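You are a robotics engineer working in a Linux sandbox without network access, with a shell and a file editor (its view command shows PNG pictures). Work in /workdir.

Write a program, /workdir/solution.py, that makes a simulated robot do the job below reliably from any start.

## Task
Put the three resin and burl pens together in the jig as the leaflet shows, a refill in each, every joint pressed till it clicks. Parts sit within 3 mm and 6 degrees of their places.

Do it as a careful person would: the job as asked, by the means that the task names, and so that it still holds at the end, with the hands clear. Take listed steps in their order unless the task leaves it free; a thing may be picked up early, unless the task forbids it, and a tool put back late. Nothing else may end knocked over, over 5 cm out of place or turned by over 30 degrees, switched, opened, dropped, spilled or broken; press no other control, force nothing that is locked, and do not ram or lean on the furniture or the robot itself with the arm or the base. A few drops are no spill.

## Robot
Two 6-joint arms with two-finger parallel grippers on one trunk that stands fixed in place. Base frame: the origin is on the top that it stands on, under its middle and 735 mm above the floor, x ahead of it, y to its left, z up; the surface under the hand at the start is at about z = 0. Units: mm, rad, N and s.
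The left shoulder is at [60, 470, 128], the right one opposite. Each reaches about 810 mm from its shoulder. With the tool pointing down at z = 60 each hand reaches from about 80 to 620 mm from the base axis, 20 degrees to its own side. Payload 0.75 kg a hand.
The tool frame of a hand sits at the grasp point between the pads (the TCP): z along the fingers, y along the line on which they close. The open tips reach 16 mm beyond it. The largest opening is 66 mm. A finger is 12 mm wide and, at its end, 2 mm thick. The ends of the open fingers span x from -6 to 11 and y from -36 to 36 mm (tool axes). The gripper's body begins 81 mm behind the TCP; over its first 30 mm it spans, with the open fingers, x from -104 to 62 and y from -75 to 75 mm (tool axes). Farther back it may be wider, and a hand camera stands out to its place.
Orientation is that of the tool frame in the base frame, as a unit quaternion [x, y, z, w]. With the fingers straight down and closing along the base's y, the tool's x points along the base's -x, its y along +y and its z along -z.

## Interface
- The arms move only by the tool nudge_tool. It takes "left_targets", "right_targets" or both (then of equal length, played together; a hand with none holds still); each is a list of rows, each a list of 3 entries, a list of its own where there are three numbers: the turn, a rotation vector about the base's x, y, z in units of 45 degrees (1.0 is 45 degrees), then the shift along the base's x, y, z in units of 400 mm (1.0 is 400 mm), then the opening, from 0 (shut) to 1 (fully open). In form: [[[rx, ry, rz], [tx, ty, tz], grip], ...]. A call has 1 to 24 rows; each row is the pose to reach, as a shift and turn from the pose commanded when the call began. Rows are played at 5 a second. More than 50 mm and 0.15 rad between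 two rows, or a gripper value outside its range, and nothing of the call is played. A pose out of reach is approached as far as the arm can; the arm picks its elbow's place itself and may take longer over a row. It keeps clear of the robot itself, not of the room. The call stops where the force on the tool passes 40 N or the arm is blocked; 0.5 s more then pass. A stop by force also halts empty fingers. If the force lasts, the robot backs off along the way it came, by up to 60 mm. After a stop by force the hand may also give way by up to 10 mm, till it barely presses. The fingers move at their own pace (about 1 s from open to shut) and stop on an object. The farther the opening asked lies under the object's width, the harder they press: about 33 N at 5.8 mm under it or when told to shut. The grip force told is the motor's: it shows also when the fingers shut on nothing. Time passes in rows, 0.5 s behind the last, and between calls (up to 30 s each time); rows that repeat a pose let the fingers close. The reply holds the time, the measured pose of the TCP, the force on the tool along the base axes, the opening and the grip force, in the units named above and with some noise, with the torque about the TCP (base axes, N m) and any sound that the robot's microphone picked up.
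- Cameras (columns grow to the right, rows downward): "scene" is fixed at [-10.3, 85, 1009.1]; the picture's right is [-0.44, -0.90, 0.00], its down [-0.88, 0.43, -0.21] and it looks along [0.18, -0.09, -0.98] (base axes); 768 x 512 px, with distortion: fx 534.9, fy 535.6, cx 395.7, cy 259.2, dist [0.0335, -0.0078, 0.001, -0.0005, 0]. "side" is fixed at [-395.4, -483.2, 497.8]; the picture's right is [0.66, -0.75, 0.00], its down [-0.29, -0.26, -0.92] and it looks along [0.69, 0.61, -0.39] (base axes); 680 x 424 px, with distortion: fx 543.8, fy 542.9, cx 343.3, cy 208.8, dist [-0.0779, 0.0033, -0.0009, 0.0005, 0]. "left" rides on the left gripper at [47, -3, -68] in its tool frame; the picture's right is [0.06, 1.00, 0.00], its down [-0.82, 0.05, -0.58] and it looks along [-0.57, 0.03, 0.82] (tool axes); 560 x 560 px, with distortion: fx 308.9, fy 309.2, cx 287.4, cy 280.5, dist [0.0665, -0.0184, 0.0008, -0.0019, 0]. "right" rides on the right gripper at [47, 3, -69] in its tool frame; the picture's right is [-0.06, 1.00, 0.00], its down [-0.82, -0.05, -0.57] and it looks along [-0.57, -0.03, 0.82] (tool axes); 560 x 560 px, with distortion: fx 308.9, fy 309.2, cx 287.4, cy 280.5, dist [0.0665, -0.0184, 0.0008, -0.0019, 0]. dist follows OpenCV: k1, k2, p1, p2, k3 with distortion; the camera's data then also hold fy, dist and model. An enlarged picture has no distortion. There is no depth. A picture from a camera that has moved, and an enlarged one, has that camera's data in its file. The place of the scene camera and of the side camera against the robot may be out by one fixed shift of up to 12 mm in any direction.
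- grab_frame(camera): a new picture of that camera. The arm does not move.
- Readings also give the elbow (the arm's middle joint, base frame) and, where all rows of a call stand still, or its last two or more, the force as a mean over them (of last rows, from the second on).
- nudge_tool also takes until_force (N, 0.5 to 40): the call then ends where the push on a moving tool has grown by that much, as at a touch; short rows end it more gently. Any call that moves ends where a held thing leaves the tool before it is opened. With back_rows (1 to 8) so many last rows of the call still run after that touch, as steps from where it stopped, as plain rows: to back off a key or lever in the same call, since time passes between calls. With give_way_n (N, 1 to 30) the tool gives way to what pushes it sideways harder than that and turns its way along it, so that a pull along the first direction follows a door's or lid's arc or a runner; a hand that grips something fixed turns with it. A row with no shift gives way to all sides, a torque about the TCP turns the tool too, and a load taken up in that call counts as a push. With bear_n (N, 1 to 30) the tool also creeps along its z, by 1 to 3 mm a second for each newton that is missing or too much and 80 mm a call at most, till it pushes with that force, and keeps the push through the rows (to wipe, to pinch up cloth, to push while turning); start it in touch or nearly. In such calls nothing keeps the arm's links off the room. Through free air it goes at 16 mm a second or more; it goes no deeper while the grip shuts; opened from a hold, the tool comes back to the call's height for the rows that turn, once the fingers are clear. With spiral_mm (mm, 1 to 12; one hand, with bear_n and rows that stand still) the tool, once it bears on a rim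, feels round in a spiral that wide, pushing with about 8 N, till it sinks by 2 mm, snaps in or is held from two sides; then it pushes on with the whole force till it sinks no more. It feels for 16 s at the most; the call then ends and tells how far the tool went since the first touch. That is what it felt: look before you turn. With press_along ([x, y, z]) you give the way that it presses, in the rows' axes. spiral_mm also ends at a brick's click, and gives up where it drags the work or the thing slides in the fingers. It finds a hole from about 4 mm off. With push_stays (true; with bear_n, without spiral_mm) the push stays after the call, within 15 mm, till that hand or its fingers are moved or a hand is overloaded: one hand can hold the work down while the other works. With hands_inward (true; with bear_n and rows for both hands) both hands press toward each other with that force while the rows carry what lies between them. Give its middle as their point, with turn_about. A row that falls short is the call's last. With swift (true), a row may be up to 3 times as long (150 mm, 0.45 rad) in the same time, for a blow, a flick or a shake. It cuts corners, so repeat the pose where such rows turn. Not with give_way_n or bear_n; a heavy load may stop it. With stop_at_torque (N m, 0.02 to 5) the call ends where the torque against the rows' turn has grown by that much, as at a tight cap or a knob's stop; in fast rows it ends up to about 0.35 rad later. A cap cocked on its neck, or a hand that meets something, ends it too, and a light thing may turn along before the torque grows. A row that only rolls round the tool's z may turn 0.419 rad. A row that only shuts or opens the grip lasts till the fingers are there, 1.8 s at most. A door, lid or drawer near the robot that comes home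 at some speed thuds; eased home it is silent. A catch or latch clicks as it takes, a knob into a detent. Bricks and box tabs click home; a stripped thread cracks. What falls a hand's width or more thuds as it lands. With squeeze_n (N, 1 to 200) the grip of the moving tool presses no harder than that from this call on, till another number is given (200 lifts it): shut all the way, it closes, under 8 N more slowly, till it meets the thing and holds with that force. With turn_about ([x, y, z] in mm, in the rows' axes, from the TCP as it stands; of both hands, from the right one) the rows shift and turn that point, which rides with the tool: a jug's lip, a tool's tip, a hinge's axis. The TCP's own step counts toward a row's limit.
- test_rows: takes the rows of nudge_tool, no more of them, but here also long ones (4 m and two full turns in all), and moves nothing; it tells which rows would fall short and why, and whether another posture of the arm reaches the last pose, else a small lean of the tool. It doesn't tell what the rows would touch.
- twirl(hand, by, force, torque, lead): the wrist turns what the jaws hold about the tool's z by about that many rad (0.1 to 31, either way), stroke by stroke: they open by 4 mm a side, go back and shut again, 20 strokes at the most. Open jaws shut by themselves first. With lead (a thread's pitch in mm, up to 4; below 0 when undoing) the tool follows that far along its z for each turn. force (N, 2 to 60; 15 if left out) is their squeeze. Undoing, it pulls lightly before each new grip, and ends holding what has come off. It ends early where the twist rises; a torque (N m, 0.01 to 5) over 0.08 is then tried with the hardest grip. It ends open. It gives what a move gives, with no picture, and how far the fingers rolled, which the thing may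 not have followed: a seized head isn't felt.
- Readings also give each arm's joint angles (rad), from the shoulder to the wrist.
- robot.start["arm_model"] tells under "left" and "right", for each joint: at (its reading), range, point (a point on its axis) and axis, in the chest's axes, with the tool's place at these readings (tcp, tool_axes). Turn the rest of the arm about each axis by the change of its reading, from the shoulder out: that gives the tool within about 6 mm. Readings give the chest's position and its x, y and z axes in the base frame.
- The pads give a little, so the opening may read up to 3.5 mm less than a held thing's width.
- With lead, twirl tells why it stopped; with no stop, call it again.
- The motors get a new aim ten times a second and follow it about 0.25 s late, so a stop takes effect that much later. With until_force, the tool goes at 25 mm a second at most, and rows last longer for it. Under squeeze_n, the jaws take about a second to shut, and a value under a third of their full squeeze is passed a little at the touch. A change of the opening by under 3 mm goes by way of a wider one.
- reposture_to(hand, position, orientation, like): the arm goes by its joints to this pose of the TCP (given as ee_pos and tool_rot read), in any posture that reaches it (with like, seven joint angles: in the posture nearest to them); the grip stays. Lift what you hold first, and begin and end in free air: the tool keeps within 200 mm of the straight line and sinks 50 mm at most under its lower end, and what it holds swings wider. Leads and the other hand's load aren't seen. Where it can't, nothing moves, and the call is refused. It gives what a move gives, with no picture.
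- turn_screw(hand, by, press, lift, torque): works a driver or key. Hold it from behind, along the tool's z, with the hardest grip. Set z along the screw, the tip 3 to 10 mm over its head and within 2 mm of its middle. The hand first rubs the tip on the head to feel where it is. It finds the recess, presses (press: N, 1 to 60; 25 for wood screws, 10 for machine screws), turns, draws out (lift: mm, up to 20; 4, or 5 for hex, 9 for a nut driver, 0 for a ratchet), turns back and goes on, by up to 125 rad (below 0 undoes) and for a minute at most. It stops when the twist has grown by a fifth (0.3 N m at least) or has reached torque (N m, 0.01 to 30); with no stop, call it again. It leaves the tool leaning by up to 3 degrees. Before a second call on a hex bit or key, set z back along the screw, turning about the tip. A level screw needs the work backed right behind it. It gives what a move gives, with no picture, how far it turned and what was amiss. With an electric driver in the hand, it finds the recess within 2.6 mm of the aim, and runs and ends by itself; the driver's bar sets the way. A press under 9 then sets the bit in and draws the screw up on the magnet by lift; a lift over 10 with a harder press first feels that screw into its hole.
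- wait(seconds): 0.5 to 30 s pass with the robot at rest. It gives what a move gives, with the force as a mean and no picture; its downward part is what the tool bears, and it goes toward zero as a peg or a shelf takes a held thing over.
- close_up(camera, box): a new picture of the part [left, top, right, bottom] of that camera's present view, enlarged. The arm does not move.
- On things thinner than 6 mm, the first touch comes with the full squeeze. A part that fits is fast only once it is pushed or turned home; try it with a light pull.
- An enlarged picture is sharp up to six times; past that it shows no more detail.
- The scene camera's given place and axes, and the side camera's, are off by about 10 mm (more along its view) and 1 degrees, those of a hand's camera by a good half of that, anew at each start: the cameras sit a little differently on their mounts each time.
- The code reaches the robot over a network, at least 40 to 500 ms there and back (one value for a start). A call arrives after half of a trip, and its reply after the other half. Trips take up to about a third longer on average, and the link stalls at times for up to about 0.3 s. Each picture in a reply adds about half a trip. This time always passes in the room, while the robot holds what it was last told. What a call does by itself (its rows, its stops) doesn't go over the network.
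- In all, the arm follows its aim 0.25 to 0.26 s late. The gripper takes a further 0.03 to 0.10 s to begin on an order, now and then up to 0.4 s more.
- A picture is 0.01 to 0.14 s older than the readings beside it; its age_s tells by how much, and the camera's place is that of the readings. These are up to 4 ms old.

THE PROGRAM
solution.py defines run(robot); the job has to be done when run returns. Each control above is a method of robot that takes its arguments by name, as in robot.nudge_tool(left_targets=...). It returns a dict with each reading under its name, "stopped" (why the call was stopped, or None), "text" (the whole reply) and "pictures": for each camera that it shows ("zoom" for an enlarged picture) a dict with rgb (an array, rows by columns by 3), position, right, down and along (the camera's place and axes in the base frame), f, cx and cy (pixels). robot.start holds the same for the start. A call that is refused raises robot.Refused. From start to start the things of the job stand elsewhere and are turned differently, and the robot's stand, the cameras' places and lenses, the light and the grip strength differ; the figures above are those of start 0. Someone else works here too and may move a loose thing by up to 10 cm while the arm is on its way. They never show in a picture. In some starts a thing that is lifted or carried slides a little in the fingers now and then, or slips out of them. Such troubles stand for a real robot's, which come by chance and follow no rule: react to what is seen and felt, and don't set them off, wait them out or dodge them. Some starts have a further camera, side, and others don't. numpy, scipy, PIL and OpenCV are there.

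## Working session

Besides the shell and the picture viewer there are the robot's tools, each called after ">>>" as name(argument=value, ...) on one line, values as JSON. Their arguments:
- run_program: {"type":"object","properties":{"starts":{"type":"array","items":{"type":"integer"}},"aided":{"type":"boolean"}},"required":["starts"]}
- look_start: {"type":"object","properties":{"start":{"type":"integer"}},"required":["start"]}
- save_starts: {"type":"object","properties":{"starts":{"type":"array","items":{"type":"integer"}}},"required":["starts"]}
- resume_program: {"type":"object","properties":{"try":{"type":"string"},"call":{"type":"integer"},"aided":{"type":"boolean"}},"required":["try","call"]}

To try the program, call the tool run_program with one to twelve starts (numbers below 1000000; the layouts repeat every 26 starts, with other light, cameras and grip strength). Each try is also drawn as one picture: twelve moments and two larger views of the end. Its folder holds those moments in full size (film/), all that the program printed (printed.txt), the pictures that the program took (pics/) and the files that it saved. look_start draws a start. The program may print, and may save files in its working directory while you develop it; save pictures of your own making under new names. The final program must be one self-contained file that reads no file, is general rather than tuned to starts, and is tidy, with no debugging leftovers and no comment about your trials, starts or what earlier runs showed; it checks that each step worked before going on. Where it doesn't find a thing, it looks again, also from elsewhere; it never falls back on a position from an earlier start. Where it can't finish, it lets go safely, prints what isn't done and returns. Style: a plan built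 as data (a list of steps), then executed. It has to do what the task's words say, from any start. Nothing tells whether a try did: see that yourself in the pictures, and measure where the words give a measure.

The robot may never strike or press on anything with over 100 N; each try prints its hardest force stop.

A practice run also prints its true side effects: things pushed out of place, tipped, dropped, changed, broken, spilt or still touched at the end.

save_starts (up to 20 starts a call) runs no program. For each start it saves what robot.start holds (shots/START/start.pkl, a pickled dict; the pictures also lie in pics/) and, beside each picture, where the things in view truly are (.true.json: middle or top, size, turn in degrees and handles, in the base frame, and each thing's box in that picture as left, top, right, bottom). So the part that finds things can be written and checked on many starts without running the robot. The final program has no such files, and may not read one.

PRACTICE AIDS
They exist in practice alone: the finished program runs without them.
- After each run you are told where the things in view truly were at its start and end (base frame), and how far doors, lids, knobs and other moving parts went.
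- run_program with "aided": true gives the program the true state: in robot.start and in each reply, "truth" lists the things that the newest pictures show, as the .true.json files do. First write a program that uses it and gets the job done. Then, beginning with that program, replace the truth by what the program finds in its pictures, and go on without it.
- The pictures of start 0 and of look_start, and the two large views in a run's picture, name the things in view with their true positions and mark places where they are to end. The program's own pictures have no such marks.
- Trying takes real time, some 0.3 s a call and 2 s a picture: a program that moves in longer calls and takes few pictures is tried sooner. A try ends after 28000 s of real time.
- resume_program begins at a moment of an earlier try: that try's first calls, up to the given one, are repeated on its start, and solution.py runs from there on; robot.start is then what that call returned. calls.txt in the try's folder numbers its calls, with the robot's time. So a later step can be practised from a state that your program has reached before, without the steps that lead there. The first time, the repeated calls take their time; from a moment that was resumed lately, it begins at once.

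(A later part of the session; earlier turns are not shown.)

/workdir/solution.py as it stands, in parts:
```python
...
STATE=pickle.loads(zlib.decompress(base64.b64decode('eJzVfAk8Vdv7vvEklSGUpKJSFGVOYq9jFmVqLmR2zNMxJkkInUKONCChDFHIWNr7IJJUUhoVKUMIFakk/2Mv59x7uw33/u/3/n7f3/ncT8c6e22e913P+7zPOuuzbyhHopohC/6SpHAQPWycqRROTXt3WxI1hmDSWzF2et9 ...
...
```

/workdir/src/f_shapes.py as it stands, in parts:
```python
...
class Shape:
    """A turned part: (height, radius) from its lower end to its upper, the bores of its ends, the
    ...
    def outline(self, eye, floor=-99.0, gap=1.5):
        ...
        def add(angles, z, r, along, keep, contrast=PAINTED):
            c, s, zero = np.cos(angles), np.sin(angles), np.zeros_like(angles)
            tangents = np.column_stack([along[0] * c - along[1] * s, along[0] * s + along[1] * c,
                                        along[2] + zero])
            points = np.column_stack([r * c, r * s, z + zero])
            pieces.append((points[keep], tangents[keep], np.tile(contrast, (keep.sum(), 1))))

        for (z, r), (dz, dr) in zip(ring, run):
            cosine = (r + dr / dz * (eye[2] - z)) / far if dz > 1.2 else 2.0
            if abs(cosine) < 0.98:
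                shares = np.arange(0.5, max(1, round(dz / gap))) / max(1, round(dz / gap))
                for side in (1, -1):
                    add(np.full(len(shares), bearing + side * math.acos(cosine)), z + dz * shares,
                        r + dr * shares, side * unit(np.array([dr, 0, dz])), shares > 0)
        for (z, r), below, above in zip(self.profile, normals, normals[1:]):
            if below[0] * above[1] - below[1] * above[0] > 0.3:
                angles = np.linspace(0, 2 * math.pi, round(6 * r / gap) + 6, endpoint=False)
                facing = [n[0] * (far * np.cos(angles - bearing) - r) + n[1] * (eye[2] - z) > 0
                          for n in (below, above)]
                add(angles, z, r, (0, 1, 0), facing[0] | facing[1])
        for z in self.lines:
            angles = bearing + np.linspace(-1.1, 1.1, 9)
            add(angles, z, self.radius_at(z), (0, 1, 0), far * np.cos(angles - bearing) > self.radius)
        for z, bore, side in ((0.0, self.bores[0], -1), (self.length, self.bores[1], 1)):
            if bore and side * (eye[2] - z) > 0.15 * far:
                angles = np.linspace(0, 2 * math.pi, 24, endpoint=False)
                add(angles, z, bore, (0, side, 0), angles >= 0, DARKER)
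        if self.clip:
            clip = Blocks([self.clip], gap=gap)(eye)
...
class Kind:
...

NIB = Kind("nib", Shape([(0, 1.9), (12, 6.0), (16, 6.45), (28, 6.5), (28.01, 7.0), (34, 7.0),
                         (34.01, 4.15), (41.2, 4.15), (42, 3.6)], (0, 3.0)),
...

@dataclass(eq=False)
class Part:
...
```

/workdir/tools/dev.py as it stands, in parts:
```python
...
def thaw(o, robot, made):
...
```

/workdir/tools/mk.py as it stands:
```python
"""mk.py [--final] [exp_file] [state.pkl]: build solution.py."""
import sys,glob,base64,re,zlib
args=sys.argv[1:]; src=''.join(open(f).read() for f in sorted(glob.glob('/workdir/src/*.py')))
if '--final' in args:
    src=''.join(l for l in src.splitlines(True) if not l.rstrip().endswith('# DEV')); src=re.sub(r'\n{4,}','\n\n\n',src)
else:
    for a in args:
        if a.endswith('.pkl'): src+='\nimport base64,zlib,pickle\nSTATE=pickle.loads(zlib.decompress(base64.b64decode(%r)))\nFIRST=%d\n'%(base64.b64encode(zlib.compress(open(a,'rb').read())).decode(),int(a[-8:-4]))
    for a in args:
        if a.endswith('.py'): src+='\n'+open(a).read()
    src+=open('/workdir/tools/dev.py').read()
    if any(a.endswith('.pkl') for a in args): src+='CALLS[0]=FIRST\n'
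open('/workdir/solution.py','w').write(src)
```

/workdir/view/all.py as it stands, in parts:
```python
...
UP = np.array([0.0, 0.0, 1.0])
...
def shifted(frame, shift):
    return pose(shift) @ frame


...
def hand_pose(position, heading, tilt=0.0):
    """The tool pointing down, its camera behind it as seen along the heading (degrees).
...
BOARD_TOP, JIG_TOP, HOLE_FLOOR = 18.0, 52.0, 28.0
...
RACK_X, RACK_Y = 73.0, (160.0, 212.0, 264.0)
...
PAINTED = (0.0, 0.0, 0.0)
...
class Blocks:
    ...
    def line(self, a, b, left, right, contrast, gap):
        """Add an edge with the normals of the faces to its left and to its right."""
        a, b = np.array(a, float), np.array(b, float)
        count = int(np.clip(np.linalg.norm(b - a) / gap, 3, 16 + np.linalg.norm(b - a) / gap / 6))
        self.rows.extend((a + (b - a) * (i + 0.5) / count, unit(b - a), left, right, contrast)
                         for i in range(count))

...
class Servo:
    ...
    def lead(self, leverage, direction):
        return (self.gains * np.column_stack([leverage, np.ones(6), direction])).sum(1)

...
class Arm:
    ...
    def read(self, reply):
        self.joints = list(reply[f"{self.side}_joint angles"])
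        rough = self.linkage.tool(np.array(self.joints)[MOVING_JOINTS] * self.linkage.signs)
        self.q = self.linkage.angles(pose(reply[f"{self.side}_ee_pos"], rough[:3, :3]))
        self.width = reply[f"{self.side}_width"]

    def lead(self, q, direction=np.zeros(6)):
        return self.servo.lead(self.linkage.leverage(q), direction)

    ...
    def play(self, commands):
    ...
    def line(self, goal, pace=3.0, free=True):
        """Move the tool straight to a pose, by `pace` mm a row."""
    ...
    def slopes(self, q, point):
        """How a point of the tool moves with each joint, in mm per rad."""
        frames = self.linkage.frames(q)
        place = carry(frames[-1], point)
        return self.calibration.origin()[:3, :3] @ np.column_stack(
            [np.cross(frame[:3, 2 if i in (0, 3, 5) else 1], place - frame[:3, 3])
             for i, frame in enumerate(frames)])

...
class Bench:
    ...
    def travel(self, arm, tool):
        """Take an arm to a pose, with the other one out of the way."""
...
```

View /workdir/view/m.png

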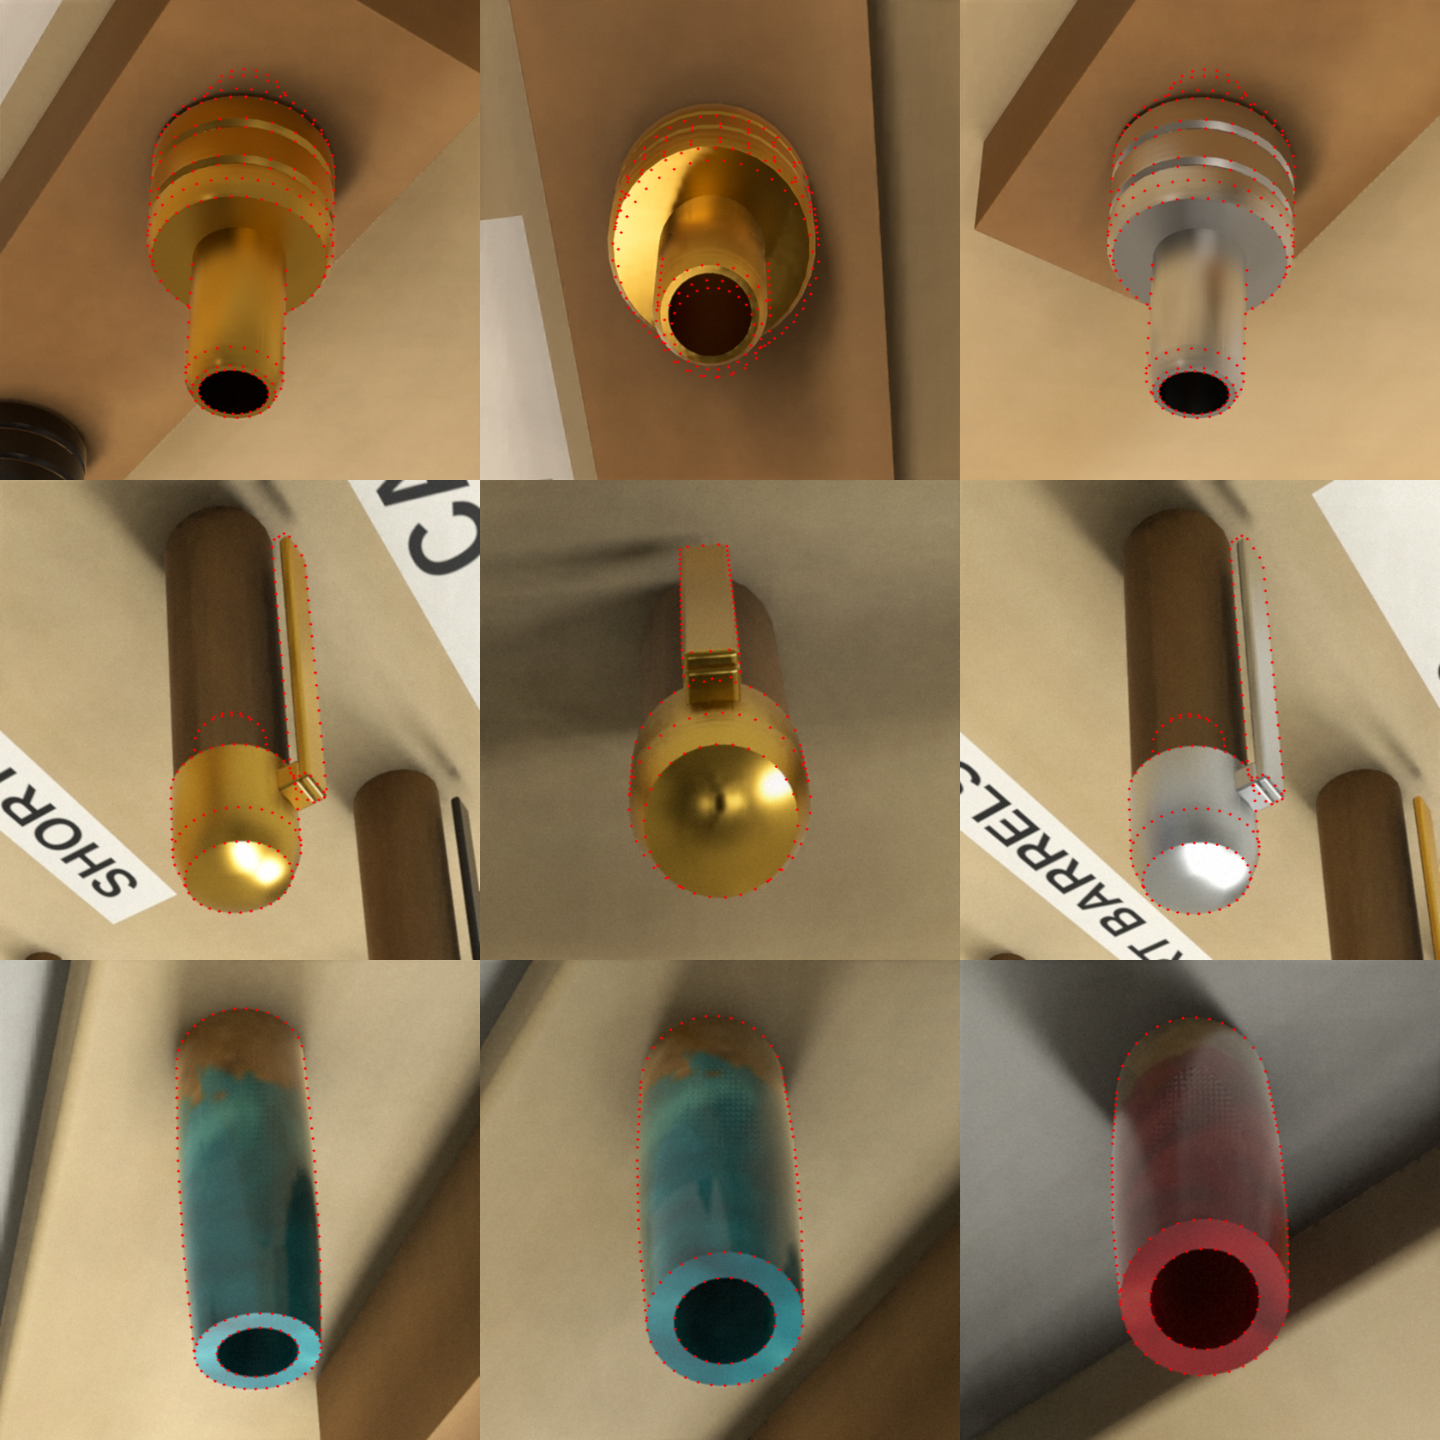

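```bash
cd /workdir && python3 - <<'E'
s=open('src/f_shapes.py').read()
a=s.index('NIB = Kind('); b=s.index('@dataclass(eq=False)')
s=s[:a]+'''NIB = Kind("nib", Shape([(0, 1.9), (12, 6.0), (16, 6.45), (28.2, 6.6), (28.21, 7.0), (34, 7.0),
                         (34.01, 4.2), (40.5, 4.2), (42, 3.6)], (0, 3.0)),
           HOLE_FLOOR, 24, (32.5,), clicks=False, rack=(-RACK_X, 1, 20.0, 21.2))
LONG = Kind("long barrel", Shape([(0, 6.95), (14, 7.58), (28, 7.98), (43, 8.05), (58, 7.77)], (4.5, 4.5)),
            62, 8, (42, 34, 51, 24, 14), resin=(0, 43))
BAND = Kind("band", Shape([(0, 3.6), (1.5, 4.2), (8, 4.2), (8.01, 7.8), (9.5, 8.3), (18.5, 8.3), (20, 7.8),
                           (20.01, 4.2), (32.5, 4.2), (34, 3.6)], (3.0, 3.0), (11.9, 12.85, 15.9, 16.85)),
            112, 8, (15.5,), rack=(RACK_X, 1, 21.0, 8.0))
REFILL = Kind("refill", Shape([(0, 0.8), (2, 1.15), (5, 2.5), (98, 2.5)], lines=(90,)),
              62, 84, (91,), clicks=False, rack=(RACK_X, -1, 22.0, 30.0))
SHORT = Kind("short barrel", Shape([(0, 7.8), (14, 8.08), (28, 7.8), (42, 7.0)], (4.5, 4.5)),
             132, 14, (27, 35, 18, 10), resin=(10, 42))
CAP = Kind("clip cap", Shape([(0, 3.6), (1.5, 4.2), (8, 4.2), (8.01, 7.2), (16.7, 7.2), (20.1, 6.0), (22, 0.1)],
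                             clip=((-10.65, -2.2, -23), (-8.6, 2.2, 12.7), PAINTED)),
           166, 8, (14.5,), rack=(-RACK_X, -1, 47.3, 8.0))


'''+s[b:]
old=s[s.index("            if below[0] * above[1] - below[1] * above[0] > 0.3:"):s.index("        for z in self.lines:")]
new='''            corner = below[0] * above[1] - below[1] * above[0]
            if corner > 0.15 and r > 0.5:
                angles = np.linspace(0, 2 * math.pi, round(6 * r / gap) + 6, endpoint=False)
                facing = [n[0] * (far * np.cos(angles - bearing) - r) + n[1] * (eye[2] - z) > 0
                          for n in (below, above)]
                add(angles, z, r, (0, 1, 0), facing[0] | facing[1] if corner > 0.5 else facing[0] != facing[1])
'''
s=s.replace(old,new)
open('src/f_shapes.py','w').write(s)
E
cat > exp/r4.py <<'E'
def run(robot):
    bench = thaw(STATE, robot, {}); arm = bench.arms[0]
    tool = hand_pose((-19, 0, 200), -65, 12)
    bench.travel(arm, shifted(tool, UP*20)); arm.line(tool, 2)
    print('q', np.round(arm.q, 2), 'lead', arm.lead(arm.q)*1e3)
    for j, size, n in ((4, 1, 8), (3, 1, 8), (2, 2, 9), (0, 1, 9), (1, 2.5, 9)):
        c0 = arm.command.copy(); q0 = arm.q.copy(); out = []; p0 = arm.tool[:3,3]; S = arm.slopes(arm.q, (0,0,0))[:, j]
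        for k in [*range(1, n+1), *range(n-1, -n-1, -1), *range(-n+1, 1)]:
            c = c0.copy(); c[j] += k*size*1e-3; arm.play([c])
            out.append(f"{k*size:g}:{(arm.tool[:3,3]-p0)@S/(S@S)*1e3:.1f}")
        print('joint', j, 'mm/mrad', round(np.linalg.norm(S)/1e3, 2), ' '.join(out), 'others', (arm.q-q0)*1e3)
E
python3 tools/mk.py exp/r4.py runs/018_start0/state_0028.pkl
```

```text
(no output)
```

>>> resume_program(try="018_start0", call=28)

```text
start 0: the program ran to its end; ended at 220 s after 176 calls; force stops 0; side effects: none; picture: runs/026_start0/film.png
truly, at the start (base frame, mm): gold nib middle [217.0, 185.0, 41.0], turned -90.0 degrees; ink refill middle [363.0, -136.0, 71.0], turned -90.0 degrees; silver nib middle [217.0, 237.0, 41.0], turned -90.0 degrees; ink refill middle [364.0, -188.0, 71.0], turned -90.0 degrees; black nib middle [217.0, 289.0, 41.0], turned -90.0 degrees; ink refill middle [364.0, -239.0, 71.0], turned -90.0 degrees; long teal barrel middle [118.0, 171.0, 29.0], turned -33.0 degrees; gold band middle [363.0, 289.0, 38.0], turned -90.0 degrees; short teal barrel middle [410.0, -177.0, 39.0], turned 100.0 degrees; gold clip cap middle [215.0, -187.0, 46.0], turned -90.0 degrees; long red barrel middle [422.0, 290.0, 47.0], turned 25.0 degrees; silver band middle [363.0, 185.0, 38.0], turned -90.0 degrees; short red barrel middle [279.0, -313.0, 21.0], turned 137.0 degrees; silver clip cap middle [215.0, -239.0, 46.0], turned -90.0 degrees; long purple barrel middle [167.0, 58.0, 29.0], turned -35.0 degrees; black band middle [363.0, 237.0, 38.0], turned -90.0 degrees
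truly, at the end (base frame, mm): gold nib middle [217.0, 185.0, 41.0], turned -90.0 degrees; ink refill middle [363.0, -136.0, 71.0], turned -90.0 degrees; silver nib middle [217.0, 237.0, 41.0], turned -90.0 degrees; ink refill middle [364.0, -188.0, 71.0], turned -90.0 degrees; black nib middle [217.0, 289.0, 41.0], turned -90.0 degrees; ink refill middle [364.0, -239.0, 71.0], turned -90.0 degrees; long teal barrel middle [118.0, 171.0, 29.0], turned -33.0 degrees; gold band middle [363.0, 289.0, 38.0], turned -90.0 degrees; short teal barrel middle [410.0, -177.0, 39.0], turned 100.0 degrees; gold clip cap middle [215.0, -187.0, 46.0], turned -90.0 degrees; long red barrel middle [422.0, 290.0, 47.0], turned 25.0 degrees; silver band middle [363.0, 185.0, 38.0], turned -90.0 degrees; short red barrel middle [279.0, -313.0, 21.0], turned 137.0 degrees; silver clip cap middle [215.0, -239.0, 46.0], turned -90.0 degrees; long purple barrel middle [167.0, 58.0, 29.0], turned -35.0 degrees; black band middle [363.0, 237.0, 38.0], turned -90.0 degrees
q [-1.1  0.3  1.2  0.   1.3 -0. ] lead [  0.4 -16.9  -8.4  -0.6  -3.2   1.9]
joint 4 mm/mrad 0.2 1:0.0 2:-0.4 3:-0.4 4:-0.4 5:0.3 6:0.3 7:1.0 8:1.8 7:1.9 6:2.3 5:3.0 4:3.4 3:3.4 2:3.3 1:3.3 0:2.9 -1:2.8 -2:2.8 -3:-1.9 -4:-5.5 -5:-5.5 -6:-5.5 -7:-5.5 -8:-6.0 -7:-6.3 -6:-6.8 -5:-6.9 -4:-6.9 -3:-7.2 -2:-6.9 -1:-6.7 0:-6.3 others [  0.4  -1.6   4.2  -2.1 -11.5   0.3]
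joint 3 mm/mrad 0.19 1:0.0 2:1.5 3:2.0 4:2.0 5:1.8 6:2.3 7:2.3 8:2.8 7:3.1 6:3.1 5:3.9 4:3.8 3:3.8 2:4.0 1:4.1 0:4.0 -1:4.0 -2:-3.9 -3:-3.9 -4:-2.5 -5:-2.5 -6:-2.5 -7:-2.5 -8:-2.9 -7:-2.8 -6:-2.8 -5:-2.6 -4:-2.8 -3:-2.8 -2:-2.8 -1:-3.0 0:-2.8 others [ 1.   1.  -3.1 -5.2  9.   1. ]
joint 2 mm/mrad 0.4 2:0.2 4:-0.1 6:1.9 8:4.5 10:8.2 12:8.5 14:10.7 16:10.9 18:14.2 16:15.1 14:14.8 12:14.6 10:14.7 8:14.9 6:10.6 4:5.9 2:5.6 0:5.7 -2:2.3 -4:1.2 -6:0.9 -8:-0.6 -10:-9.9 -12:-10.2 -14:-9.8 -16:-9.0 -18:-10.1 -16:-11.1 -14:-13.0 -12:-10.4 -10:-9.9 -8:-8.4 -6:-8.1 -4:-6.3 -2:-4.2 0:-2.4 others [-0.6 -0.5  1.3  5.1 -9.8 -0.6]
joint 0 mm/mrad 0.5 1:0.7 2:0.6 3:0.4 4:0.6 5:1.3 6:3.2 7:3.4 8:6.3 9:6.4 8:6.5 7:6.5 6:6.4 5:6.4 4:6.5 3:6.4 2:6.3 1:6.3 0:5.4 -1:3.4 -2:2.4 -3:2.3 -4:-0.0 -5:-0.3 -6:-0.3 -7:-2.9 -8:-2.9 -9:-5.4 -8:-5.4 -7:-5.3 -6:-6.0 -5:-6.0 -4:-6.0 -3:-6.2 -2:-5.8 -1:-3.9 0:-3.7 others [-1.8 -1.7  3.2 -4.8  5.5  4.1]
joint 1 mm/mrad 0.5 2.5:-0.1 5:0.1 7.5:0.3 10:0.5 12.5:4.1 15:5.2 17.5:11.1 20:10.7 22.5:15.1 20:16.8 17.5:16.6 15:16.1 12.5:16.2 10:16.0 7.5:15.5 5:15.2 2.5:14.8 0:14.4 -2.5:14.0 -5:10.0 -7.5:9.5 -10:1.9 -12.5:1.1 -15:0.3 -17.5:-0.0 -20:-0.6 -22.5:-8.7 -20:-9.1 -17.5:-9.2 -15:-9.2 -12.5:-9.4 -10:-9.6 -7.5:-9.6 -5:-9.4 -2.5:-9.4 0:-9.3 others [  1.6 -10.    0.9   4.8  -1.    0.7]
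```

```bash
cd /workdir && ls -la . src tools exp runs | head -150 && wc -l src/*.py
```

```text
.:
total 152
drwxr-xr-x 11 agent agent   4096 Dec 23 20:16 .
drwxr-xr-x 22 root  root    4096 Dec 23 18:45 ..
drwxr-xr-x  2 agent agent   4096 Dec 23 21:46 exp
drwxr-xr-x  2 agent agent   4096 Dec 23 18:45 pics
drwxr-xr-x 29 agent agent   4096 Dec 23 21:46 runs
drwxr-xr-x 42 agent agent   4096 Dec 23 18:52 shots
-rw-r--r--  1 agent agent 109569 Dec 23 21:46 solution.py
drwxr-xr-x  2 agent agent   4096 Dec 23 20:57 src
drwxr-xr-x  2 agent agent   4096 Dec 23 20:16 src_old
drwxr-xr-x  3 agent agent   4096 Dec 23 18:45 start0
drwxr-xr-x  2 agent agent   4096 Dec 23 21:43 tools
drwxr-xr-x  2 agent agent   4096 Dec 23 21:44 view

exp:
total 100
drwxr-xr-x  2 agent agent 4096 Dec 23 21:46 .
drwxr-xr-x 11 agent agent 4096 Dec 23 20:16 ..
-rw-r--r--  1 agent agent 8149 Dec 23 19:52 arm0.py
-rw-r--r--  1 agent agent 2378 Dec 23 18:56 base.py
-rw-r--r--  1 agent agent  946 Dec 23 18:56 e1.py
-rw-r--r--  1 agent agent 1092 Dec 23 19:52 e10.py
-rw-r--r--  1 agent agent 1490 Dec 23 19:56 e11.py
-rw-r--r--  1 agent agent  965 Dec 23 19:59 e12.py
-rw-r--r--  1 agent agent  421 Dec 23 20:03 e13.py
-rw-r--r--  1 agent agent  644 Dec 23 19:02 e2.py
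-rw-r--r--  1 agent agent 1382 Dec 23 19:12 e3.py
-rw-r--r--  1 agent agent 1269 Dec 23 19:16 e4.py
-rw-r--r--  1 agent agent 1142 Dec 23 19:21 e5.py
-rw-r--r--  1 agent agent  774 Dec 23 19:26 e6.py
-rw-r--r--  1 agent agent  540 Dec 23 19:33 e7.py
-rw-r--r--  1 agent agent 1499 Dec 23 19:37 e8.py
-rw-r--r--  1 agent agent  980 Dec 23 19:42 e9.py
-rw-r--r--  1 agent agent  764 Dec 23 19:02 kin.py
-rw-r--r--  1 agent agent 2217 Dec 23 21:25 r1.py
-rw-r--r--  1 agent agent 1048 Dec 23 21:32 r2.py
-rw-r--r--  1 agent agent  849 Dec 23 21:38 r3.py
-rw-r--r--  1 agent agent  769 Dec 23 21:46 r4.py
-rw-r--r--  1 agent agent 1171 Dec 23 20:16 s1.py
-rw-r--r--  1 agent agent  278 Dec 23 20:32 s2.py

runs:
total 116
drwxr-xr-x 29 agent agent 4096 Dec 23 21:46 .
drwxr-xr-x 11 agent agent 4096 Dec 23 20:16 ..
drwxr-xr-x  4 agent agent 4096 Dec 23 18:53 003_start4
drwxr-xr-x  4 agent agent 4096 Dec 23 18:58 004_start0
drwxr-xr-x  4 agent agent 4096 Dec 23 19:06 005_start0
drwxr-xr-x  4 agent agent 4096 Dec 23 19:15 006_start0
drwxr-xr-x  4 agent agent 4096 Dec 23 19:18 007_start0
drwxr-xr-x  4 agent agent 4096 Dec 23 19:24 008_start0
drwxr-xr-x  4 agent agent 4096 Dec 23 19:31 009_start0
drwxr-xr-x  4 agent agent 4096 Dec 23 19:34 010_start0
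drwxr-xr-x  4 agent agent 4096 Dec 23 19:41 011_start0
drwxr-xr-x  4 agent agent 4096 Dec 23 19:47 012_start0
drwxr-xr-x  4 agent agent 4096 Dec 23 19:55 013_start0
drwxr-xr-x  4 agent agent 4096 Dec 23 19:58 014_start0
drwxr-xr-x  4 agent agent 4096 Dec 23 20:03 015_start0
drwxr-xr-x  4 agent agent 4096 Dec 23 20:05 016_start0
drwxr-xr-x  4 agent agent 4096 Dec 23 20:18 017_start24
drwxr-xr-x  4 agent agent 4096 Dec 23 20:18 017_start3
drwxr-xr-x  4 agent agent 4096 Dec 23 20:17 017_start5
drwxr-xr-x  4 agent agent 4096 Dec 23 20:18 017_start6
drwxr-xr-x  4 agent agent 4096 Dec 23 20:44 018_start0
drwxr-xr-x  4 agent agent 4096 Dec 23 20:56 019_start0
drwxr-xr-x  4 agent agent 4096 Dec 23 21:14 020_start0
drwxr-xr-x  4 agent agent 4096 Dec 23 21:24 021_start0
drwxr-xr-x  4 agent agent 4096 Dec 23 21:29 022_start0
drwxr-xr-x  3 agent agent 4096 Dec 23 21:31 023_start0
drwxr-xr-x  3 agent agent 4096 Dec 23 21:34 024_start0
drwxr-xr-x  4 agent agent 4096 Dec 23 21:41 025_start0
drwxr-xr-x  4 agent agent 4096 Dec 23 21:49 026_start0

src:
total 116
drwxr-xr-x  2 agent agent  4096 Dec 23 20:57 .
drwxr-xr-x 11 agent agent  4096 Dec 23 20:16 ..
-rw-r--r--  1 agent agent  3716 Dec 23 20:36 a_geometry.py
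-rw-r--r--  1 agent agent 10801 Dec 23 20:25 b_picture.py
-rw-r--r--  1 agent agent  7542 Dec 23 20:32 c_board.py
-rw-r--r--  1 agent agent  6413 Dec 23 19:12 d_kinematics.py
-rw-r--r--  1 agent agent  1334 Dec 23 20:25 e_fingers.py
-rw-r--r--  1 agent agent  6555 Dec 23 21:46 f_shapes.py
-rw-r--r--  1 agent agent 11696 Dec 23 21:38 g_arm.py
-rw-r--r--  1 agent agent  6278 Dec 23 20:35 h_sight.py
-rw-r--r--  1 agent agent  5152 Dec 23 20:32 i_space.py
-rw-r--r--  1 agent agent 16241 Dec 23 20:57 j_bench.py
-rw-r--r--  1 agent agent  6254 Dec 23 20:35 k_plan.py
-rw-r--r--  1 agent agent  7721 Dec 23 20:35 l_work.py
-rw-r--r--  1 agent agent   785 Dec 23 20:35 m_run.py

tools:
total 92
drwxr-xr-x  2 agent agent 4096 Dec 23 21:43 .
drwxr-xr-x 11 agent agent 4096 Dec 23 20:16 ..
-rw-r--r--  1 agent agent 7249 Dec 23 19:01 ba.py
-rw-r--r--  1 agent agent 3922 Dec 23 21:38 dev.py
-rw-r--r--  1 agent agent  763 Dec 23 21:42 fl.py
-rw-r--r--  1 agent agent 1979 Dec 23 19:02 kin0.py
-rw-r--r--  1 agent agent 3600 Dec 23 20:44 lib.py
-rw-r--r--  1 agent agent  808 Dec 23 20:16 mk.py
-rw-r--r--  1 agent agent  743 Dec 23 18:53 mont.py
-rw-r--r--  1 agent agent  647 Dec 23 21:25 mv.py
-rw-r--r--  1 agent agent 1565 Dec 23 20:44 ov.py
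-rw-r--r--  1 agent agent 4315 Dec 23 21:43 shape.py
-rw-r--r--  1 agent agent  465 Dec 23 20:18 t1.py
-rw-r--r--  1 agent agent 1569 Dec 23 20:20 t2.py
-rw-r--r--  1 agent agent 1199 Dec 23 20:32 t3.py
-rw-r--r--  1 agent agent  460 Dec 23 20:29 t4.py
-rw-r--r--  1 agent agent  489 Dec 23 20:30 t5.py
-rw-r--r--  1 agent agent 2980 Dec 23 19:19 t6.py
-rw-r--r--  1 agent agent  423 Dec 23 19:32 t7.py
-rw-r--r--  1 agent agent 1177 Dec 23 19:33 t8.py
-rw-r--r--  1 agent agent  911 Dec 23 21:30 tq.py
  120 src/a_geometry.py
  205 src/b_picture.py
  137 src/c_board.py
  133 src/d_kinematics.py
   30 src/e_fingers.py
  123 src/f_shapes.py
  233 src/g_arm.py
  128 src/h_sight.py
  104 src/i_space.py
  293 src/j_bench.py
  137 src/k_plan.py
  164 src/l_work.py
   25 src/m_run.py
 1832 total
```

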